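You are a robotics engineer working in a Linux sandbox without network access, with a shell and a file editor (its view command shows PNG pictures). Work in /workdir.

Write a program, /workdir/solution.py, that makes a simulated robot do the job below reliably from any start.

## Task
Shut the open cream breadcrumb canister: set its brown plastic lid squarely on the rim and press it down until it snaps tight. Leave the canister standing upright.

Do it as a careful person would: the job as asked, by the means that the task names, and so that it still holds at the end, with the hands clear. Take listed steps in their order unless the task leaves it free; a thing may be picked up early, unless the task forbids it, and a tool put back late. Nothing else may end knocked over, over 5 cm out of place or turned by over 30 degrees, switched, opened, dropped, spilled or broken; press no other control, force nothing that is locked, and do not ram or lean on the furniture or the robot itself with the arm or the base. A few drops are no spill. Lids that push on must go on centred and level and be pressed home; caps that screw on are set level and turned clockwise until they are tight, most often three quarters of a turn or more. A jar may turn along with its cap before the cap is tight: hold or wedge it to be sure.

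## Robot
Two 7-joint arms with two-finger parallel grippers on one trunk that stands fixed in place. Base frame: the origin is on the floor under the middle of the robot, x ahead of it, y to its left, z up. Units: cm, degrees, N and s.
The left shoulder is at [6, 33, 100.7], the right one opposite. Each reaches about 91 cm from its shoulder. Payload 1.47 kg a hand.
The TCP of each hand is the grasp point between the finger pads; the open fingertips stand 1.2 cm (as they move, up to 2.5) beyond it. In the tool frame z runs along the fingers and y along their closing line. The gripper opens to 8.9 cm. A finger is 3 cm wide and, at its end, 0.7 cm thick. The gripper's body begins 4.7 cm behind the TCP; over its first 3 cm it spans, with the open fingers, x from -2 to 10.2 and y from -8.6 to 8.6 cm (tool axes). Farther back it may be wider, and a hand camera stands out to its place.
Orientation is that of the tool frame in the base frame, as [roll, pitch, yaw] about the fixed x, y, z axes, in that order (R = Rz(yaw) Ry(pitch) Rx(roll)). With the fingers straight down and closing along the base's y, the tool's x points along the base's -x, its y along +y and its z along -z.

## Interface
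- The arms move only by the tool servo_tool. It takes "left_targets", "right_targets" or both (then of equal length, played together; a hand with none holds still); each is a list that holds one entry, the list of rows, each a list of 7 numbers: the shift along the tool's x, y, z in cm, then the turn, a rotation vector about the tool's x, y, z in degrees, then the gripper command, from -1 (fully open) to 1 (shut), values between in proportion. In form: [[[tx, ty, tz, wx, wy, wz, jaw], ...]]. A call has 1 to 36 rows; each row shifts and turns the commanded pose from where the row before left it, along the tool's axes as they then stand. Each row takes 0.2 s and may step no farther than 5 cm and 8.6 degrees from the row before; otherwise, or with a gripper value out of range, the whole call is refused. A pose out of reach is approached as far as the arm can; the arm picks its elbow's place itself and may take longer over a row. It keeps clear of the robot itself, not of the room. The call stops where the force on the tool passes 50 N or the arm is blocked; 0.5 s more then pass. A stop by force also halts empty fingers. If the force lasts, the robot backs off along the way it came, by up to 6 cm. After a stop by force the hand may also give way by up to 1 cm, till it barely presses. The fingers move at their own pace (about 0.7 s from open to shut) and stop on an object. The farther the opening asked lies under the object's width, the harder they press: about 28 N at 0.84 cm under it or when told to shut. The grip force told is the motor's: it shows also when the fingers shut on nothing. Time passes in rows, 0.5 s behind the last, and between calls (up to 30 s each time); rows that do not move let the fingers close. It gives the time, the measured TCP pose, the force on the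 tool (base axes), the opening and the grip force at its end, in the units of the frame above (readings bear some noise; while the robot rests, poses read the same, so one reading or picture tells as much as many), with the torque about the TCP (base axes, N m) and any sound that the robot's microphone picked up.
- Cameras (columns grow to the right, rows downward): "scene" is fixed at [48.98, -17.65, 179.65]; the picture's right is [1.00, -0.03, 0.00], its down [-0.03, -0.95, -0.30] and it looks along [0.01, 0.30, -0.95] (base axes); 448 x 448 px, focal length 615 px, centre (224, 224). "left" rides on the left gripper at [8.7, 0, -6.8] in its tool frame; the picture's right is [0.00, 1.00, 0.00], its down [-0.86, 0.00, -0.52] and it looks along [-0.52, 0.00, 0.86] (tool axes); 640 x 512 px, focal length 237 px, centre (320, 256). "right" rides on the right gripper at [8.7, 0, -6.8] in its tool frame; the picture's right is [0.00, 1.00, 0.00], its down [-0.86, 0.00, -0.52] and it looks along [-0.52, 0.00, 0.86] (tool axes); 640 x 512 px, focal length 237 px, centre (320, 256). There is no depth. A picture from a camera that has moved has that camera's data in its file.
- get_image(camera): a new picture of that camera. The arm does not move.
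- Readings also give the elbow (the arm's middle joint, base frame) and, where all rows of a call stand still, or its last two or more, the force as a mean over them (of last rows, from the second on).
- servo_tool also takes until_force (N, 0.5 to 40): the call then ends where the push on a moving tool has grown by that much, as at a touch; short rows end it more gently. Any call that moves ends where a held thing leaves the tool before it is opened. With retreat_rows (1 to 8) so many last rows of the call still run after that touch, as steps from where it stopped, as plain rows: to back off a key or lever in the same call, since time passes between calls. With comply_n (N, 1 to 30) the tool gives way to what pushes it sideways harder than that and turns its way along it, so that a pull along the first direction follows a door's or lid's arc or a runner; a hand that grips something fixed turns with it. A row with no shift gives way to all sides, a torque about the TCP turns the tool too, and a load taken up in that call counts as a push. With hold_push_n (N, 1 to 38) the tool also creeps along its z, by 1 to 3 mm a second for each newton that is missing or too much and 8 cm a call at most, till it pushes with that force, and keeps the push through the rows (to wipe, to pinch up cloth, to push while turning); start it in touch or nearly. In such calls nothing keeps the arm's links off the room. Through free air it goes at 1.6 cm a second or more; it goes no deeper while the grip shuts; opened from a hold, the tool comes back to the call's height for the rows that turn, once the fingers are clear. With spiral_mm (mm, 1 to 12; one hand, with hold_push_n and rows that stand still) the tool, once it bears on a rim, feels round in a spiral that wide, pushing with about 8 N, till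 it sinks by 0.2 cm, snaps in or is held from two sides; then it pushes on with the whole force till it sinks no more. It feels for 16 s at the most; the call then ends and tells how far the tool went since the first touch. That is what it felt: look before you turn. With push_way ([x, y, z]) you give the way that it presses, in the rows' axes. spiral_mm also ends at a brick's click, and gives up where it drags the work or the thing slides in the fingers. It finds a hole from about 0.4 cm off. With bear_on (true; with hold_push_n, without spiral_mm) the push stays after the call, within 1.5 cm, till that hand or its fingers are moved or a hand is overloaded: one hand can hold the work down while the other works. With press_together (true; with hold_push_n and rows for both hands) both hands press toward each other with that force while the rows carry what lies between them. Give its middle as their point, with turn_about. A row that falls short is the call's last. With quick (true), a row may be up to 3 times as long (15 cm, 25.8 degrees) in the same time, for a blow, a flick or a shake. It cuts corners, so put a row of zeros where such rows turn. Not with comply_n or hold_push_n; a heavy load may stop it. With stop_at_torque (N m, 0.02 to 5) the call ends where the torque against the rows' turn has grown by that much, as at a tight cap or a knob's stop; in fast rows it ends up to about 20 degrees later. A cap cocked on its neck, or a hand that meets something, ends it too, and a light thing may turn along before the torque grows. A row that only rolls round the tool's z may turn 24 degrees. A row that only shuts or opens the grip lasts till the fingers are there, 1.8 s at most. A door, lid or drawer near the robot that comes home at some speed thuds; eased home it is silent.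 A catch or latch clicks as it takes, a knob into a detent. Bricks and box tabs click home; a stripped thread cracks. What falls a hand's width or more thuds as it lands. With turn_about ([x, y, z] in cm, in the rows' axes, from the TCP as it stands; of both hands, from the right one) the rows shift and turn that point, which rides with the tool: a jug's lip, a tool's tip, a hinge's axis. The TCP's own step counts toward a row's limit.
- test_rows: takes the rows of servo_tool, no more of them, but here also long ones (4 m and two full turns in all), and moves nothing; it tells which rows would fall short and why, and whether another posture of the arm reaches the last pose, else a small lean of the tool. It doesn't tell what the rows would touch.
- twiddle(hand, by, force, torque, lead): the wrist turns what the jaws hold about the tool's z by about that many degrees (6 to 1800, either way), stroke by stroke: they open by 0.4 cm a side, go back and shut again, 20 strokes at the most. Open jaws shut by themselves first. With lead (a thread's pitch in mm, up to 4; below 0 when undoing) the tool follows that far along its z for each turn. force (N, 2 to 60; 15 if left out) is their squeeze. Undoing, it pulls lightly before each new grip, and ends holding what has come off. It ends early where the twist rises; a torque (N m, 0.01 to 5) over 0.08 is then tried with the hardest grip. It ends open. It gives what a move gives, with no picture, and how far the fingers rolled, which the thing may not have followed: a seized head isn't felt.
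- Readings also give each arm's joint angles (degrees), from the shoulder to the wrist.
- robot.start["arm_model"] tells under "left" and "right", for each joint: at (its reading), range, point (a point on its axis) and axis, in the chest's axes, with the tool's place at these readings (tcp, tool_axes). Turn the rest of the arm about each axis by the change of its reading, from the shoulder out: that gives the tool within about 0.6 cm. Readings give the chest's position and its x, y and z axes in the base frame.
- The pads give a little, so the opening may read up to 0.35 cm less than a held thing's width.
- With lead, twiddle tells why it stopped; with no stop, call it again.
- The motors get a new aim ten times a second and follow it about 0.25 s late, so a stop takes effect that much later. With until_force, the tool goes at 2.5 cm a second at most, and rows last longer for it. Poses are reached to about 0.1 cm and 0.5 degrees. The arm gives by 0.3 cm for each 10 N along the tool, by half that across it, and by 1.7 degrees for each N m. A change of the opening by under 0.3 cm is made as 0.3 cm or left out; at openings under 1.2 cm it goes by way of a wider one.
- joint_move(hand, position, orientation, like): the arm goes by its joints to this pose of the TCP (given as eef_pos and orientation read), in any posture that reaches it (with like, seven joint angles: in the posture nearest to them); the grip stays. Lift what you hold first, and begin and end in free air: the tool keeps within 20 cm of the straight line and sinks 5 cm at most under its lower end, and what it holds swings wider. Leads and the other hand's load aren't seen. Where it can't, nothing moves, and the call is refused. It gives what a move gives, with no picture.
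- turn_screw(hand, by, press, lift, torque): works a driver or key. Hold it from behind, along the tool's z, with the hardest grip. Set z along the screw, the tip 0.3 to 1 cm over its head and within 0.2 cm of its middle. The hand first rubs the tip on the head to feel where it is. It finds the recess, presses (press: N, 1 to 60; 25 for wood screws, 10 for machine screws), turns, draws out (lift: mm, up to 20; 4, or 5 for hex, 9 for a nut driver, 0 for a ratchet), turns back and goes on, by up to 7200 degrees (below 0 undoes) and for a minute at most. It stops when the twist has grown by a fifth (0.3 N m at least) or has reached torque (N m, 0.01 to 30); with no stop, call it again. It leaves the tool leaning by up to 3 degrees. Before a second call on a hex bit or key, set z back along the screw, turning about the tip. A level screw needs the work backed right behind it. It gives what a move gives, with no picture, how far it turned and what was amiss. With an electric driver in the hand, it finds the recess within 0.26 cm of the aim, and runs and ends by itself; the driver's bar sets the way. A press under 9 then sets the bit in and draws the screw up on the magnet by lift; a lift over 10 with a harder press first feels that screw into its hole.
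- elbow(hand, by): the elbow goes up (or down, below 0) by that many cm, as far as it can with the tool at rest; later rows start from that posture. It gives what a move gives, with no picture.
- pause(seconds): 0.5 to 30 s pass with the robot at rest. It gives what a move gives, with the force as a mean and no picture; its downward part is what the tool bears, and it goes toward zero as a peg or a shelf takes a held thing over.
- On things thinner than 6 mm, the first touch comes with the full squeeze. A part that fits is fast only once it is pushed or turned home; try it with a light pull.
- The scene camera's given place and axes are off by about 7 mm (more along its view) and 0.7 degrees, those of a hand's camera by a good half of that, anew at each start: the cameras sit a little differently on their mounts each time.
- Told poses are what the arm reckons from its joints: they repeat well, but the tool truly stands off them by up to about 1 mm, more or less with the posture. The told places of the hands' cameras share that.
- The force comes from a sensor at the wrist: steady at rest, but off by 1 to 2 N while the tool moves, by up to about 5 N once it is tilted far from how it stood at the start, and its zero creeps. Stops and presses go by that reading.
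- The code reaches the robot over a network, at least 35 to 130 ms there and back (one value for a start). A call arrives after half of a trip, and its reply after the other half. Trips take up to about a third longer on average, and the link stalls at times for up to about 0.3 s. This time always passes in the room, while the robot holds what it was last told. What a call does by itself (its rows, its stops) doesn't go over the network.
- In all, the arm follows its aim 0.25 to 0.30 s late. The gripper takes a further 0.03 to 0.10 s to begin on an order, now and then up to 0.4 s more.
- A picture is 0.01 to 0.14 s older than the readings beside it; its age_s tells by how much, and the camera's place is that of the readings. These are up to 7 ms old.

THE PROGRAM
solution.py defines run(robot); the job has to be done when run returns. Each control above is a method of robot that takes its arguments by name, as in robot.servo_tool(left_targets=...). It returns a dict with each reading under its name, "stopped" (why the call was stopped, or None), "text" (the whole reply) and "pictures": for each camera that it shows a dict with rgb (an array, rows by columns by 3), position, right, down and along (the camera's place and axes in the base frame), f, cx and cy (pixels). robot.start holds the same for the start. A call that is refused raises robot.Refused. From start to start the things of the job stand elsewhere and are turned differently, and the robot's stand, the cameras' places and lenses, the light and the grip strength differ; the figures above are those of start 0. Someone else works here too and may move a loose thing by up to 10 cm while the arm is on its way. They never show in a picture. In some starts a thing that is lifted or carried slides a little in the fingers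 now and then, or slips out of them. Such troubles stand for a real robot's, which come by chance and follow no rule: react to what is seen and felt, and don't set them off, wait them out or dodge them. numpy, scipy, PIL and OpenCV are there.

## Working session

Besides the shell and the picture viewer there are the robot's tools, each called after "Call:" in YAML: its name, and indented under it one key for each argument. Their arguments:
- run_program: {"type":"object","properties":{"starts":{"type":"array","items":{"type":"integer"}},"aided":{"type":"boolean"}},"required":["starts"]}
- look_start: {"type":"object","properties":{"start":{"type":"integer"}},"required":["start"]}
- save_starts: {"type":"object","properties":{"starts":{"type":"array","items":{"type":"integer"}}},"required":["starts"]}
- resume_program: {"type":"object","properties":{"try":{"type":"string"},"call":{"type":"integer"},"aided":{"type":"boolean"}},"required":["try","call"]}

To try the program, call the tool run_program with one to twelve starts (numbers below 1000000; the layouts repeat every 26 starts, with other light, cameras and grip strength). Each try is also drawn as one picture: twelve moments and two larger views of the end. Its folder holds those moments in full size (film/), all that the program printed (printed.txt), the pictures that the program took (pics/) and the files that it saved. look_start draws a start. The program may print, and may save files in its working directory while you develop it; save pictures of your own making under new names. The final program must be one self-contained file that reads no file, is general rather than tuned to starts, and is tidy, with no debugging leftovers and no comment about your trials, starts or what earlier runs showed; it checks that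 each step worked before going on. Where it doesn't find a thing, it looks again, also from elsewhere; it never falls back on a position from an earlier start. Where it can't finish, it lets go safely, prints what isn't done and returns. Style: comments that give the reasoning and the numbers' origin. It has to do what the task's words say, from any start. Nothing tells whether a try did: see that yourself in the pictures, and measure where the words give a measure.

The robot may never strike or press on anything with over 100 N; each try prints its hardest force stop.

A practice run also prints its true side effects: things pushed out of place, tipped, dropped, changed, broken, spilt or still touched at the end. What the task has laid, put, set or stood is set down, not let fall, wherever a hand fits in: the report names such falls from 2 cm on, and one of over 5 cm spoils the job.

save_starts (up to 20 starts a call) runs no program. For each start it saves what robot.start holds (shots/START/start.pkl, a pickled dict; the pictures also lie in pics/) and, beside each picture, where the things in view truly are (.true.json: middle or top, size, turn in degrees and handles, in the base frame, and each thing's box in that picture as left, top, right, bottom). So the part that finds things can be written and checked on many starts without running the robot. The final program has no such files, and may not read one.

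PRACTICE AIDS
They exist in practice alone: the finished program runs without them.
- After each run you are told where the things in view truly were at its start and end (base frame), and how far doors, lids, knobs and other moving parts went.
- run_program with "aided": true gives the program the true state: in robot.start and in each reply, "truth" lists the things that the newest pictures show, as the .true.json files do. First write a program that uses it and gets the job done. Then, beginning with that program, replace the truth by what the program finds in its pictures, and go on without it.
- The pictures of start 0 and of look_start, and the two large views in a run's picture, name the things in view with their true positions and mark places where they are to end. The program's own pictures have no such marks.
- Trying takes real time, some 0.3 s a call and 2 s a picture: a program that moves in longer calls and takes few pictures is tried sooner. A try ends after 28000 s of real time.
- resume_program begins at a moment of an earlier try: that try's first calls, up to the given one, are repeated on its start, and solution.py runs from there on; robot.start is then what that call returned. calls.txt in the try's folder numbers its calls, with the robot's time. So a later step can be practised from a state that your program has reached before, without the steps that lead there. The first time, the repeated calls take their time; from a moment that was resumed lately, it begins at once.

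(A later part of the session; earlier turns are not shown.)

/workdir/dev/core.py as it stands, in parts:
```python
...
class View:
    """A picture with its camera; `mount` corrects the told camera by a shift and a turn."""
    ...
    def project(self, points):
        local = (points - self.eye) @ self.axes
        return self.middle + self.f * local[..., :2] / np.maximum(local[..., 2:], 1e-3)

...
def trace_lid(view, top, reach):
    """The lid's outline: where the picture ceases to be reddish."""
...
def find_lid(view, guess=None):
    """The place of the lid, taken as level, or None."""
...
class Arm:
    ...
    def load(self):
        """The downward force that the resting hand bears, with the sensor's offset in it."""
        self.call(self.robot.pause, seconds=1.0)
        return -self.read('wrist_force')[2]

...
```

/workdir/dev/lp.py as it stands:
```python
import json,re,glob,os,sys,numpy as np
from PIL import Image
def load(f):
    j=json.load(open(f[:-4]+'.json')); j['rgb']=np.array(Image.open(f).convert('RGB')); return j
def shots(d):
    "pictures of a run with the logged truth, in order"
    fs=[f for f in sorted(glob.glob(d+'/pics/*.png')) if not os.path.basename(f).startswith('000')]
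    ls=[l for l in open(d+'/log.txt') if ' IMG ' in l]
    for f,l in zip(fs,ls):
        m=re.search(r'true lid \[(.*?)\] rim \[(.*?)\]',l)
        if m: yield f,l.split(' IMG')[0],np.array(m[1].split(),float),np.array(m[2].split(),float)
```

```bash
cd /workdir && cut -c1-215 runs/020_start8/log.txt
```

```text
     rim seen [ 63.8    6.19 104.08]
  == survey lid [ 52.23 -14.93  92.27] rim [ 63.8    6.19 104.08] tilt 0.0  held None None 
1 change_arm servo r n9  [ 34.94 -39.93 123.76] [179.8   0.  144.9] F [-0.4  0.1  0.1] w 8.89 q [53, -36, -34, 93, -22, 116, -131] t 4.2  
2 change_arm joint l   [ 48.12 -10.64 117.06] [180.  -44.9 -46. ] F [-1.1  0.4 -0.2] w 8.89 q [41, -5, 5, 110, 1, 30, -1] t 7.9  
3 locate_lid/search servo l n3  [ 50.77 -13.49 112.17] [-179.9  -44.9  -46.1] F [-1.1  0.7  0. ] w 8.89 q [40, 4, 6, 108, -1, 24, 1] t 9.2  
5 locate_lid/search IMG left true lid [ 52.3 -14.1  90.9   0. ] rim [ 63.8   6.7 102.    0. ]
6 locate_lid servo l n6  [ 34.07  -7.83 109.99] [-179.7  -45.4  -55.8] F [-0.6  0.4 -0.2] w 8.89 q [51, -25, 4, 140, 4, 20, -3] t 12.3  
8 locate_lid IMG left true lid [ 52.3 -14.1  90.9   0. ] rim [ 63.8   6.7 102.    0. ]
  == locate_lid lid [ 52.4  -14.35  90.81] rim [ 63.8    6.19 104.08] tilt 5.8  held None None 
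9 measure_rim/search_rim/search servo l n11  [ 61.98   7.   112.  ] [180.  -44.8 -24.8] F [-0.9  0.5 -0.3] w 8.89 q [33, -2, -8, 114, -1, 23, 1] t 16.9  
11 measure_rim/search_rim/search IMG left true lid [ 52.3 -14.1  90.9   0. ] rim [ 63.8   6.7 102.    0. ]
     rim seen [ 63.9    6.47 101.84]
12 measure_rim servo l n3  [ 56.65   9.84 114.85] [179.5 -45.  -24.3] F [-1.1  0.5 -0.7] w 8.89 q [32, -14, -7, 123, -3, 27, 2] t 20.2  
14 measure_rim IMG left true lid [ 52.3 -14.1  90.9   0. ] rim [ 63.8   6.7 102.    0. ]
     rim seen [ 63.86   6.48 101.75]
15 measure_rim servo l n6  [ 61.57   7.53 109.93] [-150.2  -35.4  -69.5] F [-1.   0.5 -0.3] w 8.89 q [36, -2, -12, 118, -1, 19, -35] t 23.9  
17 measure_rim IMG left true lid [ 52.3 -14.1  90.9   0. ] rim [ 63.8   6.7 102.    0. ]
     rim seen [ 63.85   6.43 101.76]
18 measure_rim servo l n12  [ 61.63   7.48 109.8 ] [150.3 -35.6  20.1] F [-1.4  0.6 -0.7] w 8.89 q [33, -2, -8, 118, -1, 18, 36] t 28.4  
20 measure_rim IMG left true lid [ 52.3 -14.1  90.9   0. ] rim [ 63.8   6.7 102.    0. ]
     rim seen [ 63.99   6.51 101.92]
21 measure_rim servo l n8  [ 54.7   -0.26 106.34] [179.7 -44.8 -34.4] F [-1.4  0.6 -0.4] w 8.89 q [40, -4, -5, 127, 0, 13, 0] t 32.4  
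23 measure_rim IMG left true lid [ 52.3 -14.1  90.9   0. ] rim [ 63.8   6.7 102.    0. ]
     rim seen [ 63.89   6.41 101.8 ]
24 measure_rim servo l n4  [ 62.97   6.97 106.43] [-179.4  -45.   -25.1] F [-1.3  0.3 -0.6] w 8.89 q [34, 2, -10, 119, 0, 14, -1] t 35.3  
26 measure_rim IMG left true lid [ 52.3 -14.1  90.9   0. ] rim [ 63.8   6.7 102.    0. ]
     rim seen [ 63.93   6.42 101.92]
  == measure_rim lid [ 52.4  -14.35  90.81] rim [ 63.83   6.61 101.91] tilt 5.8  held None None [-0.15  0.29 -0.05  0.47  0.06  0.03]
27 free_lid/drag/fingertips_on_lid servo l n8  [ 54.27 -14.32 107.97] [-179.9  -44.9  -43.9] F [-0.8  0.5 -0.1] w 8.89 q [49, 11, -4, 106, 1, 18, 0] t 39.0  
28 free_lid/drag/fingertips_on_lid servo l n1  [ 54.25 -14.31 107.95] [-180.   -45.   -44.4] F [-0.9  0.3 -0.3] w 0.0 q [48, 11, -4, 106, 2, 18, -1] t 40.4  
29 free_lid/drag/fingertips_on_lid servo l n5 {'until_f': 8.0} [ 54.12 -14.33  94.9 ] [-180.   -44.9  -44.4] F [-0.9  0.5 -0.2] w 0.0 q [46, 21, -1, 115, 3, -1, -2] t 46.3  
30 free_lid/drag/fingertips_on_lid servo l n33 {'until_f': 2} [ 54.15 -14.34  93.65] [-180.   -44.9  -44.4] F [-1.   0.8  0.3] w 0.0 q [46, 22, -1, 116, 3, -3, -2] t 50.1 stopped in row 16 (left hand): the force on 
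31 free_lid/drag servo l n20 {'hold_pu': 4} [ 60.02 -15.49  93.62] [179.9 -45.  -44.4] F [-3.7  1.   5.3] w 0.0 q [38, 31, 5, 102, 3, 2, -6] t 54.7  
32 free_lid/drag servo l n15  [ 60.12 -15.36 107.61] [-180.   -45.   -44.4] F [-0.8  0.9 -0.4] w 0.0 q [38, 21, 4, 93, 2, 22, -5] t 58.4  
33 free_lid/drag servo l n1  [ 60.11 -15.35 107.59] [-180.   -45.   -44.4] F [-0.8  0.9 -0.3] w 8.89 q [38, 21, 4, 93, 2, 22, -5] t 59.8  
  == drag lid [ 58.3  -15.49  90.81] rim [ 63.83   6.61 101.91] tilt 5.8  held None None 
34 locate_lid/search servo l n2  [ 56.82 -14.17 109.92] [180.  -45.4 -42.7] F [-0.9  1.  -0.3] w 8.89 q [41, 13, 2, 100, -1, 22, 1] t 61.0  
36 locate_lid/search IMG left true lid [ 57.2 -15.4  90.9   0. ] rim [ 63.8   6.7 102.    0. ]
37 locate_lid servo l n6  [ 39.95 -10.04 107.98] [-179.9  -45.1  -51.7] F [-0.7  0.8 -0.1] w 8.89 q [44, -13, 8, 133, 5, 15, -4] t 64.1  
39 locate_lid IMG left true lid [ 57.2 -15.4  90.9   0. ] rim [ 63.8   6.7 102.    0. ]
  == locate_lid lid [ 57.3  -15.49  90.88] rim [ 63.83   6.61 101.91] tilt 5.5  held None None 
40 measure_rim/search_rim/search servo l n10  [ 62.06   7.36 109.87] [179.6 -44.7 -24.5] F [-1.2  0.6 -0.3] w 8.89 q [28, -1, -3, 117, 1, 19, -1] t 68.3  
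42 measure_rim/search_rim/search IMG left true lid [ 57.2 -15.4  90.9   0. ] rim [ 63.8   6.7 102.    0. ]
     rim seen [ 63.84   6.61 101.87]
43 measure_rim servo l n2  [ 62.87   7.   106.34] [-179.7  -45.1  -24.5] F [-1.   1.  -0.6] w 8.89 q [28, 2, -3, 119, -1, 13, 1] t 71.5  
45 measure_rim IMG left true lid [ 57.2 -15.4  90.9   0. ] rim [ 63.8   6.7 102.    0. ]
     rim seen [ 63.84   6.61 101.88]
  == measure_rim lid [ 57.3  -15.49  90.88] rim [ 63.84   6.61 101.88] tilt 5.5  held None None [-0.15  0.29 -0.05  0.47  0.06  0.03]
46 free_lid/drag/fingertips_on_lid servo l n8  [ 59.18 -15.3  107.96] [179.8 -44.9 -42.2] F [-1.   0.9 -0.1] w 8.89 q [40, 19, 2, 94, -1, 22, 1] t 76.0  
47 free_lid/drag/fingertips_on_lid servo l n1  [ 59.13 -15.39 107.94] [179.9 -44.9 -42.2] F [-0.9  1.  -0.2] w 0.0 q [40, 19, 2, 94, -2, 22, 1] t 78.4  
48 free_lid/drag/fingertips_on_lid servo l n5 {'until_f': 8.0} [ 59.05 -15.35  94.88] [179.9 -44.9 -42.2] F [-0.9  0.8 -0.1] w 0.0 q [41, 28, 1, 104, -3, 3, 2] t 84.2  
49 free_lid/drag/fingertips_on_lid servo l n32 {'until_f': 2} [ 59.02 -15.4   93.66] [179.8 -44.9 -42.2] F [-0.7  0.6  0.6] w 0.0 q [41, 29, 1, 104, -3, 2, 3] t 88.2 stopped in row 17 (left hand): the force on the t
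50 free_lid/drag servo l n21 {'hold_pu': 4} [ 64.8  -16.5   93.61] [179.7 -44.9 -42.1] F [-3.   1.2  4.7] w 0.0 q [35, 38, 5, 89, -3, 8, -2] t 93.1  
51 free_lid/drag servo l n15  [ 64.87 -16.47 107.66] [179.8 -44.9 -42.2] F [-0.9  0.6 -0.1] w 0.0 q [35, 30, 7, 79, -2, 26, -2] t 96.7  
52 free_lid/drag servo l n1  [ 64.86 -16.47 107.67] [179.8 -44.9 -42.2] F [-1.   0.6 -0.1] w 8.89 q [35, 30, 7, 79, -2, 26, -2] t 98.1  
  == drag lid [ 63.21 -16.53  90.88] rim [ 63.84   6.61 101.88] tilt 5.5  held None None 
53 locate_lid/search servo l n2  [ 61.71 -15.17 109.88] [-179.9  -45.2  -41.1] F [-1.3  0.4  0.2] w 8.89 q [36, 22, 5, 87, -4, 26, 2] t 99.3  
55 locate_lid/search IMG left true lid [ 62.2 -16.7  90.9   0. ] rim [ 63.8   6.7 102.    0. ]
56 locate_lid servo l n6  [ 44.8  -12.01 107.92] [-179.7  -44.8  -49.5] F [-1.1  0.2  0.2] w 8.89 q [38, -4, 11, 124, 2, 15, -2] t 102.6  
58 locate_lid IMG left true lid [ 62.2 -16.7  90.9   0. ] rim [ 63.8   6.7 102.    0. ]
  == locate_lid lid [ 62.38 -16.78  90.89] rim [ 63.84   6.61 101.88] tilt 5.5  held None None 
59 measure_rim/search_rim/search servo l n9  [ 61.99   7.42 109.77] [179.5 -44.9 -24.2] F [-1.2  0.6  0. ] w 8.89 q [25, -1, 0, 118, 1, 19, 0] t 106.6  
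61 measure_rim/search_rim/search IMG left true lid [ 62.2 -16.7  90.9   0. ] rim [ 63.8   6.7 102.    0. ]
     rim seen [ 63.82   6.6  101.85]
62 measure_rim servo l n2  [ 62.99   6.98 106.44] [-179.8  -45.4  -24.6] F [-1.3  0.4 -0.2] w 8.89 q [25, 2, 0, 119, -1, 13, 1] t 109.2  
64 measure_rim IMG left true lid [ 62.2 -16.7  90.9   0. ] rim [ 63.8   6.7 102.    0. ]
     rim seen [ 63.84   6.6  101.91]
  == measure_rim lid [ 62.38 -16.78  90.89] rim [ 63.84   6.6  101.91] tilt 5.5  held None None [-0.15  0.29 -0.05  0.47  0.06  0.03]
65 free_lid/drag/fingertips_on_lid servo l n8  [ 64.19 -16.43 107.92] [-179.8  -45.   -40.2] F [-0.7  0.1  0.6] w 8.89 q [36, 29, 6, 80, -6, 26, 4] t 112.9  
66 free_lid/drag/fingertips_on_lid servo l n1  [ 64.11 -16.46 107.89] [-179.9  -45.1  -40.3] F [-0.9  0.8  0. ] w 0.0 q [36, 29, 6, 81, -6, 26, 4] t 114.3  
67 free_lid/drag/fingertips_on_lid servo l n5 {'until_f': 8.0} [ 64.07 -16.54  94.92] [-179.9  -45.   -40.8] F [-1.1  0.6  0. ] w 0.0 q [36, 36, 4, 91, -8, 8, 6] t 120.1  
68 free_lid/drag/fingertips_on_lid servo l n32 {'until_f': 2} [ 64.09 -16.55  93.65] [-179.9  -45.   -40.8] F [-0.9  0.3  0.7] w 0.0 q [37, 37, 4, 91, -8, 7, 6] t 124.2 stopped in row 17 (left hand): the force on th
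69 free_lid/drag servo l n21 {'hold_pu': 4} [ 69.94 -16.84  93.51] [-180.   -44.6  -40.3] F [-4.4  1.8  3.1] w 0.0 q [32, 47, 8, 74, -7, 14, 1] t 129.1  
70 free_lid/drag servo l n15  [ 70.03 -16.8  107.82] [-180.   -44.7  -40.3] F [-1.1  0.4  0.4] w 0.0 q [32, 42, 9, 60, -6, 34, 0] t 132.7  
71 free_lid/drag servo l n1  [ 70.   -16.82 107.77] [-180.   -44.7  -40.3] F [-0.9  0.6  0.1] w 8.86 q [32, 41, 9, 60, -6, 34, 0] t 134.2  
  == drag lid [ 68.36 -17.23  90.89] rim [ 63.84   6.6  101.91] tilt 5.5  held None None 
72 locate_lid/search servo l n2  [ 66.77 -15.91 110.  ] [179.9 -45.4 -38.8] F [-0.8  0.8  0.2] w 8.86 q [33, 32, 8, 72, -7, 31, 4] t 135.4  
74 locate_lid/search IMG left true lid [ 64.9 -16.8  90.9   0. ] rim [ 63.8   6.7 102.    0. ]
75 locate_lid servo l n7  [ 47.25 -12.42 107.88] [-179.8  -45.1  -47.9] F [-0.8  0.5  0.4] w 8.86 q [33, -1, 15, 120, 0, 15, 0] t 138.9  
77 locate_lid IMG left true lid [ 64.9 -16.8  90.9   0. ] rim [ 63.8   6.7 102.    0. ]
  == locate_lid lid [ 65.02 -16.95  90.88] rim [ 63.84   6.6  101.91] tilt 5.4  held None None 
78 measure_rim/search_rim/search servo l n9  [ 62.03   7.26 109.97] [179.7 -44.7 -24.6] F [-1.2  0.3  0. ] w 8.86 q [21, -1, 4, 117, 1, 20, -1] t 142.9  
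80 measure_rim/search_rim/search IMG left true lid [ 64.9 -16.8  90.9   0. ] rim [ 63.8   6.7 102.    0. ]
     rim seen [ 63.83   6.6  101.86]
81 measure_rim servo l n2  [ 62.88   7.   106.43] [-179.5  -45.2  -24.6] F [-1.   0.4  0.3] w 8.89 q [21, 2, 4, 119, -2, 13, 2] t 145.4  
83 measure_rim IMG left true lid [ 64.9 -16.8  90.9   0. ] rim [ 63.8   6.7 102.    0. ]
     rim seen [ 63.84   6.6  101.9 ]
  == measure_rim lid [ 65.02 -16.95  90.88] rim [ 63.84   6.6  101.9 ] tilt 5.4  held None None [-0.15  0.29 -0.05  0.47  0.06  0.03]
84 free_lid/drag/fingertips_on_lid servo l n9  [ 66.81 -16.81 107.92] [179.9 -44.8 -39.5] F [-0.7  0.7 -0.1] w 8.86 q [33, 34, 9, 72, -9, 30, 5] t 149.3  
85 free_lid/drag/fingertips_on_lid servo l n1  [ 66.8  -16.88 107.9 ] [179.8 -44.9 -39.5] F [-1.   0.7  0. ] w 0.0 q [33, 34, 9, 72, -9, 29, 5] t 150.8  
86 free_lid/drag/fingertips_on_lid servo l n5 {'until_f': 8.0} [ 66.72 -16.87  94.96] [179.8 -44.9 -39.1] F [-1.   0.7  0.1] w 0.0 q [34, 41, 6, 83, -11, 12, 8] t 156.6  
87 free_lid/drag/fingertips_on_lid servo l n32 {'until_f': 2} [ 66.74 -16.91  93.64] [179.8 -44.9 -39.1] F [-1.1  0.5  1. ] w 0.0 q [35, 42, 5, 84, -11, 10, 8] t 160.7 stopped in row 18 (left hand): the force on the
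88 free_lid/drag servo l n21 {'hold_pu': 4} [ 72.44 -17.57  93.59] [-179.8  -45.   -39.6] F [-6.3  2.9  3.8] w 0.0 q [32, 54, 9, 63, -10, 19, 2] t 165.6  
89 free_lid/drag servo l n15  [ 72.63 -17.63 107.62] [-179.6  -45.   -39.6] F [-1.   0.4  0. ] w 0.0 q [32, 51, 10, 44, -8, 40, 0] t 169.3  
90 free_lid/drag servo l n1  [ 72.64 -17.61 107.64] [-179.6  -45.1  -39.6] F [-1.   0.3  0. ] w 8.89 q [32, 51, 10, 44, -8, 40, 0] t 170.8  
  == drag lid [ 70.96 -17.85  90.88] rim [ 63.84   6.6  101.9 ] tilt 5.4  held None None 
91 locate_lid/search servo l n2  [ 69.24 -16.47 109.88] [179.4 -45.1 -37.6] F [-0.9  0.7 -0.5] w 8.89 q [32, 39, 10, 62, -9, 35, 4] t 172.0  
93 locate_lid/search IMG left true lid [ 67.6 -17.3  90.9   0. ] rim [ 63.8   6.7 102.    0. ]
94 locate_lid servo l n7  [ 49.91 -13.25 107.87] [-179.6  -44.9  -46.9] F [-1.   0.7  0.1] w 8.89 q [30, 4, 16, 115, -3, 16, 2] t 175.5  
96 locate_lid IMG left true lid [ 67.6 -17.3  90.9   0. ] rim [ 63.8   6.7 102.    0. ]
  == locate_lid lid [ 67.76 -17.4   90.86] rim [ 63.84   6.6  101.9 ] tilt 5.4  held None None 
97 measure_rim/search_rim/search servo l n9  [ 61.96   7.35 109.92] [179.8 -45.1 -24.5] F [-1.7 -0.3 -0.5] w 8.89 q [19, -1, 6, 118, 1, 19, -1] t 179.6  
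99 measure_rim/search_rim/search IMG left true lid [ 67.6 -17.3  90.9   0. ] rim [ 63.8   6.7 102.    0. ]
     rim seen [ 63.84   6.62 101.86]
100 measure_rim servo l n2  [ 62.87   7.05 106.44] [179.9 -44.9 -24.4] F [-1.2  0.1 -0.3] w 8.89 q [19, 2, 6, 119, 0, 14, 0] t 182.1  
102 measure_rim IMG left true lid [ 67.6 -17.3  90.9   0. ] rim [ 63.8   6.7 102.    0. ]
     rim seen [ 63.83   6.61 101.9 ]
  == measure_rim lid [ 67.76 -17.4   90.86] rim [ 63.83   6.61 101.9 ] tilt 5.4  held None None [-0.15  0.29 -0.05  0.47  0.06  0.03]
103 free_lid/drag/fingertips_on_lid servo l n9  [ 69.4  -17.12 107.78] [-179.8  -45.   -33.3] F [-1.3  0.1 -0.3] w 8.89 q [35, 40, 6, 62, -14, 34, 14] t 186.1  
104 free_lid/drag/fingertips_on_lid servo l n1  [ 69.44 -17.11 107.86] [-179.8  -45.1  -33.3] F [-1.3  0.4 -0.3] w 0.0 q [35, 40, 6, 62, -14, 34, 14] t 187.5  
105 free_lid/drag/fingertips_on_lid servo l n5 {'until_f': 8.0} [ 69.44 -17.15  94.99] [-179.8  -45.   -33.7] F [-0.9  0.8 -0.1] w 0.0 q [36, 46, 3, 74, -17, 16, 18] t 193.3  
106 free_lid/drag/fingertips_on_lid servo l n33 {'until_f': 2} [ 69.43 -17.15  93.64] [179.5 -44.8 -32.8] F [-1.5  0.1  0.9] w 0.0 q [36, 46, 2, 74, -17, 15, 19] t 197.4 stopped in row 17 (left hand): the force on t
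107 free_lid/drag servo l n20 {'hold_pu': 4} [ 75.3  -17.53  93.65] [179.5 -44.8 -32.9] F [-5.9  3.2  4.3] w 0.0 q [33, 61, 7, 49, -14, 26, 11] t 202.0  
108 free_lid/drag servo l n15  [ 75.32 -17.58 103.96] [179.5 -44.9 -32.8] F [-1.1  0.4 -0.1] w 0.0 q [35, 66, 7, 23, -11, 46, 6] t 205.0  
109 free_lid/drag servo l n4  [ 75.21 -17.45 104.48] [179.5 -44.8 -32.7] F [-1.4  0.1 -0.3] w 0.0 q [36, 64, 4, 26, -8, 46, 6] t 205.9  
110 free_lid/drag servo l n4  [ 75.03 -17.4  105.28] [179.5 -44.9 -32.8] F [-1.3  0.2 -0.2] w 0.0 q [36, 66, 3, 22, -6, 48, 5] t 206.9  
111 free_lid/drag servo l n1  [ 75.09 -17.33 105.27] [179.5 -44.9 -32.8] F [-1.3  0.4 -0.1] w 8.89 q [36, 65, 3, 22, -6, 48, 5] t 208.3  
  == drag lid [ 73.75 -17.78  90.86] rim [ 63.83   6.61 101.9 ] tilt 5.4  held None None 
112 change_arm servo r n1  [ 34.95 -39.99 123.67] [179.8   0.  144.9] F [ 0.1  0.1 -0.3] w 8.89 q [53, -36, -34, 94, -22, 116, -131] t 209.2  
113 change_arm servo l n10  [ 74.97 -17.24 105.89] [179.5 -44.9 -32.8] F [-1.1  0.5 -0.2] w 8.89 q [36, 65, 3, 22, -6, 48, 5] t 210.0  
114 change_arm servo l n10  [ 74.84 -17.25 106.17] [179.5 -45.  -32.8] F [-1.3  0.  -0.3] w 8.89 q [36, 67, 3, 18, -6, 50, 5] t 210.8  
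115 change_arm servo l n9  [ 74.66 -17.09 107.03] [179.5 -45.  -32.8] F [-1.1  0.5 -0.1] w 8.89 q [36, 62, 2, 26, -5, 48, 5] t 211.8  
116 change_arm joint l   [ 68.9  -14.19 114.9 ] [-180.   -57.   -36.8] F [-1.1  0.7 -0.3] w 8.89 q [37, 29, 0, 77, -1, 17, 0] t 213.8  
117 locate_lid/search servo l n3  [ 72.17 -16.63 109.84] [-180.   -56.9  -36.8] F [-1.1  0.7 -0.6] w 8.89 q [37, 40, 0, 67, -1, 16, 0] t 215.2  
119 locate_lid/search IMG left true lid [ 70.2 -17.1  90.9   0. ] rim [ 63.8   6.7 102.    0. ]
< truncated lines 126-187 >
...74.5 -16.6  90.9   0. ] rim [ 64.7   6.9 102.    0. ]
181 locate_lid servo r n6  [ 60.62 -28.21 107.88] [179.6 -45.1   5.6] F [ 1.3 -0.6 -0.2] w 8.89 q [11, -13, -6, 133, -4, 15, 2] t 326.6  
183 locate_lid IMG right true lid [ 74.5 -16.6  90.9   0. ] rim [ 64.7   6.9 102.    0. ]
  == locate_lid lid [ 74.66 -16.53  90.95] rim [ 64.8    6.8  101.91] tilt 6.2  held None None 
184 measure_rim/search_rim/search servo r n12  [ 63.19   5.73 110.09] [-179.8  -45.3   33.7] F [ 1.3 -0.8  0. ] w 8.89 q [25, 13, 10, 100, -5, 22, 4] t 331.5  
186 measure_rim/search_rim/search IMG right true lid [ 74.5 -16.6  90.9   0. ] rim [ 64.7   6.9 102.    0. ]
     rim seen [ 64.86   6.99 101.86]
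187 measure_rim servo r n3  [ 58.24   2.46 114.98] [-179.9  -44.9   34.2] F [ 1.  -0.7 -0.1] w 8.89 q [23, 0, 11, 107, 0, 28, 0] t 334.6  
189 measure_rim IMG right true lid [ 74.5 -16.6  90.9   0. ] rim [ 64.7   6.9 102.    0. ]
     rim seen [ 64.83   7.02 101.79]
190 measure_rim servo r n6  [ 62.85   5.57 109.84] [-150.4  -35.5  -10.5] F [ 1.1 -0.7 -0.1] w 8.89 q [27, 12, 8, 101, -4, 22, 38] t 338.9  
192 measure_rim IMG right true lid [ 74.5 -16.6  90.9   0. ] rim [ 64.7   6.9 102.    0. ]
     rim seen [ 64.92   6.92 101.85]
193 measure_rim servo r n12  [ 62.83   5.55 109.87] [150.2 -35.7  78.7] F [ 1.2 -0.6 -0.3] w 8.89 q [17, 13, 19, 101, -9, 22, -28] t 343.6  
195 measure_rim IMG right true lid [ 74.5 -16.6  90.9   0. ] rim [ 64.7   6.9 102.    0. ]
     rim seen [ 64.82   7.05 101.85]
196 measure_rim servo r n7  [ 58.56  -3.16 106.37] [179.8 -44.9  30. ] F [ 1.2 -0.9 -0.2] w 8.89 q [14, -2, 15, 124, 2, 13, -2] t 347.4  
198 measure_rim IMG right true lid [ 74.5 -16.6  90.9   0. ] rim [ 64.7   6.9 102.    0. ]
     rim seen [ 64.89   7.03 101.8 ]
199 measure_rim servo r n4  [ 64.1    6.35 106.31] [-179.8  -44.7   33.9] F [ 1.  -0.8 -0.2] w 8.89 q [20, 17, 15, 100, -11, 18, 8] t 351.1  
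201 measure_rim IMG right true lid [ 74.5 -16.6  90.9   0. ] rim [ 64.7   6.9 102.    0. ]
     rim seen [ 64.86   6.99 101.92]
  == measure_rim lid [ 74.66 -16.53  90.95] rim [ 64.83   6.94 101.75] tilt 6.2  held None None [-0.01  0.15  0.13  0.22  0.11  0.06]
202 free_lid/drag/fingertips_on_lid servo r n9  [ 75.68 -14.97 107.78] [-179.9  -45.3   14.1] F [ 1.4 -0.8 -0.4] w 8.89 q [8, 20, 8, 95, -6, 21, 5] t 355.8  
203 free_lid/drag/fingertips_on_lid servo r n1  [ 75.65 -15.14 107.77] [-179.8  -45.3   14.1] F [ 1.2 -0.8  0. ] w 0.0 q [7, 19, 8, 95, -6, 21, 4] t 358.0  
204 free_lid/drag/fingertips_on_lid servo r n5 {'until_f': 8.0} [ 75.8  -15.32  95.03] [-179.8  -45.2   14.1] F [ 1.1 -0.8  0.1] w 0.0 q [10, 28, 4, 104, -9, 3, 7] t 363.8  
205 free_lid/drag/fingertips_on_lid servo r n33 {'until_f': 2} [ 75.77 -15.26  93.55] [179.8 -44.7  14.4] F [ 1.2 -0.9  0.6] w 0.0 q [11, 30, 3, 104, -10, 2, 8] t 368.1 stopped in row 19 (right hand): the force on t
206 free_lid/drag servo r n21 {'hold_pu': 4} [ 80.33 -11.56  93.56] [179.8 -44.7  14.4] F [-0.1 -1.7  3.4] w 0.0 q [15, 39, 1, 88, -9, 9, 10] t 373.0  
207 free_lid/drag servo r n15  [ 80.34 -11.51 107.63] [179.8 -44.7  14.4] F [ 1.3 -0.9 -0.1] w 0.0 q [13, 31, 4, 77, -7, 28, 6] t 376.6  
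208 free_lid/drag servo r n1  [ 80.34 -11.51 107.65] [179.8 -44.7  14.4] F [ 1.1 -0.8 -0.3] w 8.89 q [13, 31, 4, 77, -7, 28, 6] t 378.1  
  == drag lid [ 79.29 -12.72  90.95] rim [ 64.83   6.94 101.75] tilt 6.2  held None None 
209 locate_lid/search servo r n2  [ 77.4  -13.25 109.72] [-179.9  -45.    15.2] F [ 1.3 -0.6 -0.1] w 8.89 q [11, 23, 6, 86, -5, 26, 3] t 379.3  
211 locate_lid/search IMG right true lid [ 78.3 -13.8  90.9   0. ] rim [ 64.7   6.9 102.    0. ]
212 locate_lid servo r n6  [ 64.84 -25.77 107.72] [179.8 -45.1   7.7] F [ 1.6 -0.5 -0.1] w 8.89 q [4, -4, 3, 125, 2, 15, -2] t 382.5  
214 locate_lid IMG right true lid [ 78.3 -13.8  90.9   0. ] rim [ 64.7   6.9 102.    0. ]
  == locate_lid lid [ 78.55 -13.78  90.76] rim [ 64.83   6.94 101.75] tilt 6.0  held None None 
215 measure_rim/search_rim/search servo r n11  [ 63.27   5.8  109.86] [179.8 -45.2  33.9] F [ 1.2 -1.  -0.1] w 8.89 q [19, 14, 16, 100, -10, 22, 7] t 386.8  
217 measure_rim/search_rim/search IMG right true lid [ 78.3 -13.8  90.9   0. ] rim [ 64.7   6.9 102.    0. ]
     rim seen [ 64.86   6.96 101.73]
218 measure_rim servo r n2  [ 64.04   6.4  106.3 ] [-179.5  -44.8   34. ] F [ 1.1 -0.9 -0.5] w 8.89 q [20, 17, 16, 101, -10, 18, 7] t 389.4  
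220 measure_rim IMG right true lid [ 78.3 -13.8  90.9   0. ] rim [ 64.7   6.9 102.    0. ]
     rim seen [ 64.83   6.96 101.74]
  == measure_rim lid [ 78.55 -13.78  90.76] rim [ 64.83   6.96 101.74] tilt 6.0  held None None [-0.01  0.15  0.13  0.22  0.11  0.06]
221 free_lid/drag/fingertips_on_lid servo r n9  [ 79.5  -12.41 107.8 ] [-179.9  -45.    15.7] F [ 1.1 -0.7 -0.3] w 8.89 q [9, 29, 8, 81, -8, 26, 4] t 393.2  
222 free_lid/drag/fingertips_on_lid servo r n1  [ 79.48 -12.41 107.81] [-180.   -45.1   15.7] F [ 1.3 -0.9 -0.4] w 0.0 q [9, 29, 8, 81, -8, 26, 4] t 394.7  
223 free_lid/drag/fingertips_on_lid servo r n5 {'until_f': 8.0} [ 79.59 -12.33  94.86] [-180.   -45.1   15.7] F [ 1.3 -0.7  0. ] w 0.0 q [11, 36, 5, 90, -10, 8, 7] t 400.5  
224 free_lid/drag/fingertips_on_lid servo r n33 {'until_f': 2} [ 79.63 -12.37  93.54] [-180.   -45.1   15.7] F [ 1.1 -0.8  0.6] w 0.0 q [11, 38, 4, 91, -10, 7, 8] t 404.2 stopped in row 15 (right hand): the force on
225 free_lid/drag servo r n20 {'hold_pu': 4} [84.   -8.21 93.54] [179.9 -45.1  15.7] F [ 0.2 -2.3  4.4] w 0.0 q [16, 49, 2, 71, -10, 15, 9] t 408.8  
226 free_lid/drag servo r n15  [ 83.98  -8.17 107.59] [-180.   -45.1   15.7] F [ 1.4 -0.8 -0.3] w 0.0 q [15, 43, 5, 58, -8, 34, 6] t 412.5  
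227 free_lid/drag servo r n1  [ 83.96  -8.17 107.61] [-180.   -45.1   15.7] F [ 1.4 -0.7 -0.3] w 8.86 q [15, 43, 5, 58, -8, 34, 6] t 413.9  
  == drag lid [82.83 -9.58 90.76] rim [ 64.83   6.96 101.74] tilt 6.0  held None None 
228 locate_lid/search servo r n2  [ 80.84 -10.15 109.73] [179.9 -45.3  16.7] F [ 1.3 -0.7  0. ] w 8.86 q [12, 33, 6, 71, -7, 31, 4] t 415.1  
230 locate_lid/search IMG right true lid [ 82.  -10.7  90.9   0. ] rim [ 64.7   6.9 102.    0. ]
231 locate_lid servo r n6  [ 69.02 -23.06 107.79] [179.6 -45.    9.8] F [ 1.5 -0.4 -0.1] w 8.86 q [4, 4, 6, 115, 0, 16, 0] t 418.5  
233 locate_lid IMG right true lid [ 82.  -10.7  90.9   0. ] rim [ 64.7   6.9 102.    0. ]
  == locate_lid lid [ 82.3  -10.66  90.73] rim [ 64.83   6.96 101.74] tilt 0.0  held None None 
234 measure_rim/search_rim/search servo r n10  [ 63.27   5.78 109.77] [-179.9  -44.9   33.8] F [ 1.1 -0.9 -0.4] w 8.86 q [19, 14, 16, 100, -9, 22, 6] t 423.4  
236 measure_rim/search_rim/search IMG right true lid [ 82.  -10.7  90.9   0. ] rim [ 64.7   6.9 102.    0. ]
     rim seen [ 64.84   6.95 101.69]
237 measure_rim servo r n2  [ 63.95   6.4  106.21] [-179.9  -45.2   34.3] F [ 0.9 -0.8 -0.3] w 8.86 q [20, 17, 15, 101, -11, 17, 7] t 426.2  
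239 measure_rim IMG right true lid [ 82.  -10.7  90.9   0. ] rim [ 64.7   6.9 102.    0. ]
     rim seen [ 64.87   6.95 101.7 ]
  == measure_rim lid [ 82.3  -10.66  90.73] rim [ 64.87   6.95 101.7 ] tilt 0.0  held None None [-0.01  0.15  0.13  0.22  0.11  0.06]
240 pick servo r n8  [ 78.46 -11.73 107.73] [-179.7  -44.8   16.2] F [ 1.  -0.6 -0.2] w 8.86 q [10, 27, 8, 83, -7, 25, 4] t 429.8  
241 pick servo r n5 {'until_f': 8.0} [ 78.48 -11.8   94.45] [179.6 -45.1  16.6] F [ 1.4 -0.9 -0.2] w 8.86 q [12, 35, 4, 94, -10, 7, 8] t 436.5  
243 pick/see_lid IMG right true lid [ 82.  -10.7  90.9   0. ] rim [ 64.7   6.9 102.    0. ]
244 pick/feel_counter servo r n36 {'until_f': 2} [ 78.4  -11.78  91.82] [179.9 -45.2  16.4] F [ 1.5 -0.6  0.7] w 8.86 q [13, 37, 3, 94, -10, 3, 8] t 443.8 stopped in row 27 (right hand): the force on the tool change
245 pick servo r n1  [ 78.66 -11.87  91.88] [-180.   -45.1   16.3] F [ 1.2 -0.8  0.1] w 8.86 q [12, 38, 4, 94, -10, 4, 8] t 444.6  
246 pick servo r n1  [ 78.65 -11.78  92.  ] [-179.3  -44.9   15.8] F [ 1.1 -0.7  0.3] w 8.86 q [12, 38, 4, 93, -10, 4, 8] t 445.5  
247 pick servo r n9 {'until_f': 8.0} [ 81.06 -11.03  91.98] [-179.9  -45.2   16.3] F [ 1.2 -0.8  0.1] w 8.86 q [12, 42, 4, 86, -10, 7, 7] t 447.9  
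249 pick/see_lid IMG right true lid [ 82.1 -10.8  90.9   0. ] rim [ 64.7   6.9 102.    0. ]
250 pick servo r n1  [ 81.05 -11.03  91.99] [179.8 -44.7  16.5] F [ 1.4 -0.7  0.1] w 8.75 q [13, 42, 4, 85, -10, 8, 7] t 450.3  
252 pick/see_held/see_lid IMG right true lid [ 82.1 -10.8  91.    0. ] rim [ 64.7   6.9 102.    0. ]
  == see_held lid [ 82.16 -10.79  90.73] rim [ 64.72   6.85 101.89] tilt 0.0  held [-0.08  0.08  1.7 ]  
  == pick lid [ 82.16 -10.79  90.73] rim [ 64.72   6.85 101.89] tilt 0.0  held [-0.08  0.08  1.7 ] None [ 0.    0.28 -0.09  0.22  0.08  0.11]
253 place_lid/canister_unmoved/scene IMG scene true lid [ 82.1 -10.8  91.    0. ] rim [ 64.7   6.9 102.    0. ]
     rim seen [ 64.72   6.45 104.03]
  == canister_unmoved lid [ 82.16 -10.79  90.73] rim [ 64.72   6.85 101.89] tilt 0.0  held [-0.08  0.08  1.7 ] True 
254 place_lid/carry servo r n9  [74.81 -4.85 93.98] [179.7 -45.3  22.2] F [ 1.2 -0.6 -0.2] w 8.75 q [18, 33, 4, 97, -12, 4, 9] t 456.1  
255 place_lid/carry servo r n10  [ 63.68   6.26 105.03] [-180.   -44.9   34.3] F [ 1.2 -0.9 -0.3] w 8.75 q [22, 17, 13, 103, -10, 16, 7] t 459.6  
  == carry lid [ 64.67   6.84 103.77] rim [ 64.72   6.85 101.89] tilt 0.0  held [-0.08  0.08  1.7 ] None 
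256 place_lid/try_seat servo r n2 {'until_f': 8.0} [ 63.73   6.29 104.46] [-180.   -44.9   34.3] F [ 1.1 -0.8 -0.4] w 8.75 q [22, 17, 13, 103, -10, 15, 7] t 460.6  
258 place_lid/try_seat/see_held/see_lid IMG right true lid [ 64.7   6.9 103.4   0. ] rim [ 64.7   6.9 102.    0. ]
  == see_held lid [ 64.68   6.83 103.14] rim [ 64.72   6.85 101.89] tilt 0.0  held [-0.18  0.09  1.7 ]  
259 place_lid/try_seat servo r n1 {'until_f': 8.0} [ 63.7    6.32 104.57] [-179.9  -45.3   34.3] F [ 0.7 -0.7 -0.1] w 8.75 q [22, 17, 13, 104, -10, 15, 7] t 462.8  
261 place_lid/try_seat/see_held/see_lid IMG right true lid [ 64.7   6.9 103.5   0. ] rim [ 64.7   6.9 102.    0. ]
  == see_held lid [ 64.67   6.84 103.22] rim [ 64.72   6.85 101.89] tilt 0.0  held [-0.16  0.09  1.7 ]  
262 place_lid/try_seat servo r n1 {'until_f': 8.0} [ 63.8    6.37 104.44] [179.9 -44.8  33.8] F [ 1.  -0.8 -0.3] w 8.75 q [23, 18, 12, 103, -11, 15, 9] t 465.0  
264 place_lid/try_seat/see_held/see_lid IMG right true lid [ 64.7   7.  103.4   0. ] rim [ 64.7   6.9 102.    0. ]
  == see_held lid [ 64.74   6.91 103.14] rim [ 64.72   6.85 101.89] tilt 0.0  held [-0.14  0.07  1.68]  
265 place_lid/try_seat servo r n1 {'until_f': 8.0} [ 63.77   6.26 104.58] [-180.   -44.8   34.3] F [ 1.  -0.8 -0.4] w 8.75 q [22, 17, 13, 103, -10, 15, 7] t 467.2  
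266 place_lid/try_seat servo r n1 {'until_f': 8.0} [ 63.86   6.28 104.4 ] [-179.9  -45.3   34.3] F [ 1.2 -0.7 -0.1] w 8.75 q [22, 18, 13, 103, -10, 14, 7] t 468.0  
267 place_lid/try_seat servo r n1 {'until_f': 8.0} [ 63.73   6.3  104.44] [179.9 -44.8  33.9] F [ 1.2 -0.8 -0.3] w 8.75 q [23, 17, 12, 103, -11, 15, 8] t 469.0  
269 place_lid/try_seat/see_held/see_lid IMG right true lid [ 64.7   6.9 103.4   0. ] rim [ 64.7   6.9 102.    0. ]
  == see_held lid [ 64.69   6.83 103.13] rim [ 64.72   6.85 101.89] tilt 0.0  held [-0.13  0.11  1.69]  
270 place_lid/try_seat servo r n29 {'until_f': 2} [ 63.71   6.32 103.52] [179.9 -45.1  34.1] F [ 1.3 -1.   1. ] w 8.75 q [23, 18, 12, 104, -11, 13, 8] t 476.5 stopped in row 28 (right hand): the force on the tool ch
  ## off [-0.03 -0.    0.35]
  == try_seat lid [ 64.69   6.85 102.24] rim [ 64.72   6.85 101.89] tilt 0.0  held [-0.13  0.11  1.69] True 
271 place_lid/let_go servo r n1  [ 63.71   6.31 103.51] [179.9 -45.1  34.1] F [ 1.1 -0.9  0. ] w 8.89 q [23, 18, 12, 104, -11, 14, 8] t 477.9  snap
272 place_lid/let_go servo r n11 {'until_f': 8.0} [ 61.27   4.63 103.85] [179.9 -45.1  34.1] F [ 1.1 -1.   0.3] w 8.89 q [21, 12, 13, 111, -10, 12, 7] t 480.7  
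273 place_lid/let_go servo r n5  [ 61.27   4.62 107.86] [179.9 -45.1  34.2] F [ 1.1 -0.8 -0.1] w 8.89 q [20, 10, 14, 108, -7, 18, 5] t 482.4  
274 locate_lid/search servo r n1  [ 63.     5.72 109.84] [179.9 -45.   34.1] F [ 1.1 -1.  -0.1] w 8.89 q [21, 13, 14, 100, -8, 22, 5] t 483.3  
276 locate_lid/search IMG right true lid [ 64.7   6.9 102.5   0. ] rim [ 64.7   6.9 102.    0. ]
277 locate_lid servo r n4  [ 58.53  -3.32 107.87] [179.9 -45.2  29.9] F [ 1.5 -0.8 -0.1] w 8.89 q [16, -3, 14, 122, 3, 15, -2] t 486.3  
279 locate_lid IMG right true lid [ 64.7   6.9 102.5   0. ] rim [ 64.7   6.9 102.    0. ]
  == locate_lid lid [ 64.68   6.87 102.24] rim [ 64.68   6.87 101.89] tilt 0.7  held None None 
280 press/fingertips_on_lid servo r n4  [ 64.08   6.51 107.8 ] [180.  -44.8  34.1] F [ 0.8 -0.7 -0.6] w 8.89 q [21, 16, 14, 99, -10, 20, 7] t 489.3  
281 press/fingertips_on_lid servo r n1  [ 64.14   6.48 107.92] [180.  -45.   34.1] F [ 1.3 -0.9 -0.2] w 0.0 q [21, 16, 14, 99, -10, 20, 7] t 490.9  
282 press/fingertips_on_lid servo r n1 {'until_f': 8.0} [ 64.07   6.48 106.54] [180.  -45.   34.1] F [ 1.2 -0.8 -0.3] w 0.0 q [22, 17, 14, 100, -10, 18, 7] t 492.1  
283 press/fingertips_on_lid servo r n32 {'until_f': 2} [ 64.04   6.49 105.11] [-180.   -44.9   34.1] F [ 0.8 -1.2  0.7] w 0.0 q [22, 18, 13, 102, -11, 16, 8] t 496.4 stopped in row 18 (right hand): the force on the 
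284 press servo r n6 {'hold_pu': 25} [ 64.09   6.57 105.02] [179.9 -46.9  34.1] F [-3.6 -5.2 22.6] w 0.0 q [22, 18, 12, 103, -12, 13, 9] t 498.2  
285 press servo r n3  [ 64.17   6.6  105.3 ] [180.  -44.9  34.1] F [ 1.2 -1.  -0.3] w 0.0 q [22, 18, 13, 101, -11, 17, 8] t 499.4  
286 press servo r n3  [ 64.14   6.61 107.98] [180.  -44.9  34.1] F [ 1.1 -0.9 -0.1] w 0.0 q [21, 17, 14, 98, -10, 21, 7] t 500.7  
287 press servo r n1  [ 64.15   6.61 108.  ] [180.  -44.9  34.1] F [ 1.3 -0.9 -0.1] w 8.89 q [21, 17, 14, 98, -10, 21, 7] t 502.1  
  == press lid [ 64.68   6.87 102.24] rim [ 64.68   6.87 101.89] tilt 0.7  held None None 
288 locate_lid/search servo r n1  [ 63.03   5.67 109.84] [180.  -45.   34.1] F [ 1.1 -1.   0. ] w 8.89 q [20, 13, 15, 100, -8, 22, 5] t 503.1  
290 locate_lid/search IMG right true lid [ 64.7   6.9 102.5   0. ] rim [ 64.7   6.9 102.    0. ]
291 locate_lid servo r n4  [ 58.55  -3.35 107.9 ] [-180.   -45.4   29.7] F [ 1.5 -1.  -0.3] w 8.89 q [15, -3, 14, 123, 3, 15, -2] t 506.0  
293 locate_lid IMG right true lid [ 64.7   6.9 102.5   0. ] rim [ 64.7   6.9 102.    0. ]
  == locate_lid lid [ 64.7    6.92 102.25] rim [ 64.7    6.92 101.89] tilt 0.6  held None None 
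PRINT Done: the lid is snapped tight and the canister stands upright.
294 clear_hand/let_go servo r n1  [ 58.6   -3.35 107.87] [-180.   -45.2   29.7] F [ 1.5 -0.9  0. ] w 8.89 q [15, -3, 14, 122, 3, 15, -2] t 508.5  
295  servo r n8  [ 58.54  -3.34 115.64] [-180.   -45.2   29.7] F [ 1.5 -1.  -0.2] w 8.89 q [15, -6, 14, 113, 3, 28, -2] t 510.8  
296  joint r   [ 34.93 -40.03 123.68] [179.7 -45.1 -13.3] F [ 1.9 -0.5  0.1] w 8.89 q [-65, -39, 15, 108, -144, -73, 144] t 515.0  
```

```bash
cd /workdir && grep -H "snap *$" runs/01[23]_start*/log.txt runs/020_start*/log.txt | awk '{print $1,$2,$5,$6,$7,$(NF-1),$NF}' | cut -c1-150; grep -n "locate_lid lid" runs/020_start9/log.txt | cut -c1-100; grep -E "^(7[0-9]|6[0-9]) " runs/020_start9/log.txt | cut -c1-170 | head -16
```

```text
runs/012_start6/log.txt:64 press n6 {'hold_pu': 25} 94.9 snap
runs/013_start1/log.txt:78 press n6 {'hold_pu': 25} 130.2 snap
runs/013_start10/log.txt:58 press n6 {'hold_pu': 25} 95.2 snap
runs/013_start11/log.txt:70 press n6 {'hold_pu': 25} 104.2 snap
runs/013_start12/log.txt:170 press n6 {'hold_pu': 25} 265.1 snap
runs/013_start2/log.txt:66 press n6 {'hold_pu': 25} 96.8 snap
runs/013_start4/log.txt:68 press n6 {'hold_pu': 25} 101.2 snap
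runs/013_start5/log.txt:62 press n6 {'hold_pu': 25} 99.2 snap
runs/013_start8/log.txt:62 press n6 {'hold_pu': 25} 98.5 snap
runs/013_start9/log.txt:58 press n6 {'hold_pu': 25} 99.3 snap
runs/020_start8/log.txt:271 place_lid/let_go n1 [ 63.71 477.9 snap
runs/020_start9/log.txt:69 press n6 {'hold_pu': 25} 117.0 snap
9:  == locate_lid lid [48.75 -3.72 90.94] rim [ 71.75  25.35 102.6 ] tilt 0.0  held None None 
69:  == locate_lid lid [ 71.39  26.32 102.36] rim [ 71.39  26.32 102.02] tilt 0.6  held None None 
83:  == locate_lid lid [ 71.43  26.34 102.22] rim [ 71.43  26.34 102.02] tilt 0.6  held None None 
61 locate_lid/search IMG left true lid [ 71.4  26.3 102.5   0. ] rim [ 71.5  26.4 102.    0. ]
62 locate_lid servo l n4  [ 60.18  22.61 108.  ] [-180.   -45.2  -10.9] F [-0.4  0.2 -0.1] w 8.88 q [5, -13, 6, 132, 4, 15, -3] t 105.2  
64 locate_lid IMG left true lid [ 71.4  26.3 102.5   0. ] rim [ 71.5  26.4 102.    0. ]
65 press/fingertips_on_lid servo l n4  [ 70.74  26.34 108.08] [-179.9  -44.6   -6. ] F [-0.3  0.   0.7] w 8.88 q [2, 6, 4, 111, -1, 18, 1] t 108.4  
66 press/fingertips_on_lid servo l n1  [ 70.73  26.39 108.05] [-179.8  -44.6   -6. ] F [-0.3  0.4 -0.2] w 0.0 q [2, 6, 4, 111, -1, 18, 1] t 109.8  
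67 press/fingertips_on_lid servo l n1 {'until_f': 8.0} [ 70.69  26.36 106.66] [179.8 -45.   -5.7] F [-0.2  0.4 -0.2] w 0.0 q [2, 7, 4, 113, -1, 15, 1] t 111.0  
68 press/fingertips_on_lid servo l n32 {'until_f': 2} [ 70.71  26.32 105.21] [179.8 -45.   -5.8] F [-0.3  0.5  0.9] w 0.0 q [2, 8, 4, 115, -1, 13, 1] t 115.2 stopped in r
69 press servo l n6 {'hold_pu': 25} [ 70.73  26.3  105.01] [-179.7  -47.2   -6.1] F [-6.8  1.4 23.6] w 0.0 q [2, 8, 4, 116, -2, 9, 2] t 117.0  snap
70 press servo l n4  [ 70.82  26.39 105.66] [-179.8  -45.3   -6.1] F [-0.3  0.7  0.1] w 0.0 q [2, 8, 4, 114, -2, 13, 1] t 118.7  
71 press servo l n3  [ 70.8   26.4  107.96] [-179.8  -45.3   -6.1] F [ 0.1  0.2 -0.1] w 0.0 q [2, 6, 4, 112, -1, 17, 1] t 119.9  
72 press servo l n1  [ 70.8   26.38 108.  ] [-179.8  -45.3   -6.1] F [-0.2  0.3 -0.3] w 8.88 q [2, 6, 4, 112, -1, 17, 1] t 121.4  
73 locate_lid/search servo l n1  [ 69.43  26.49 110.01] [179.6 -45.   -5.6] F [ 0.3  0.4 -0.1] w 8.88 q [2, 3, 4, 112, 0, 20, 0] t 122.3  
75 locate_lid/search IMG left true lid [ 71.5  26.4 102.4   0. ] rim [ 71.5  26.4 102.    0. ]
76 locate_lid servo l n4  [ 60.18  22.56 108.05] [-179.7  -45.3  -10.9] F [ 0.2  0.1 -0.5] w 8.88 q [5, -13, 6, 132, 3, 15, -2] t 125.3  
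78 locate_lid IMG left true lid [ 71.5  26.4 102.4   0. ] rim [ 71.5  26.4 102.    0. ]
79 clear_hand/let_go servo l n1  [ 60.19  22.56 108.05] [-179.8  -45.2  -10.9] F [ 0.1  0.1 -0.3] w 8.88 q [5, -13, 6, 132, 3, 15, -2] t 127.7  
```

```bash
cd /workdir && python3 - <<'E'
import sys; sys.path.insert(0,'/workdir/dev')
from lp import *
import core as C, cv2
ims=[]
for d,idx in (('020_start8',(0,1)),('020_start9',(0,1)),('020_start8',(-2,-1))):
    S=list(shots('/workdir/runs/'+d))
    for i in idx:
        f,who,lid,rim=S[i]; v=C.View(load(f)); t=C.find_lid(v)
        c=v.project(t).round().astype(int); r=int(v.f*6/np.linalg.norm(t-v.eye)); k=400/(2*r)
        im=cv2.resize(np.array(Image.open(f).convert('RGB'))[c[1]-r:c[1]+r,c[0]-r:c[0]+r],(400,400),interpolation=cv2.INTER_CUBIC)
        for p in C.trace_lid(v,t,3): cv2.circle(im,tuple(((p-c+r+0.5)*k-0.5).round().astype(int)),1,(0,255,0),-1)
        ims.append(im)
Image.fromarray(np.vstack([np.hstack(ims[0::2]),np.hstack(ims[1::2])])).save('dev/m.png')
E
```

```text
(no output)
```

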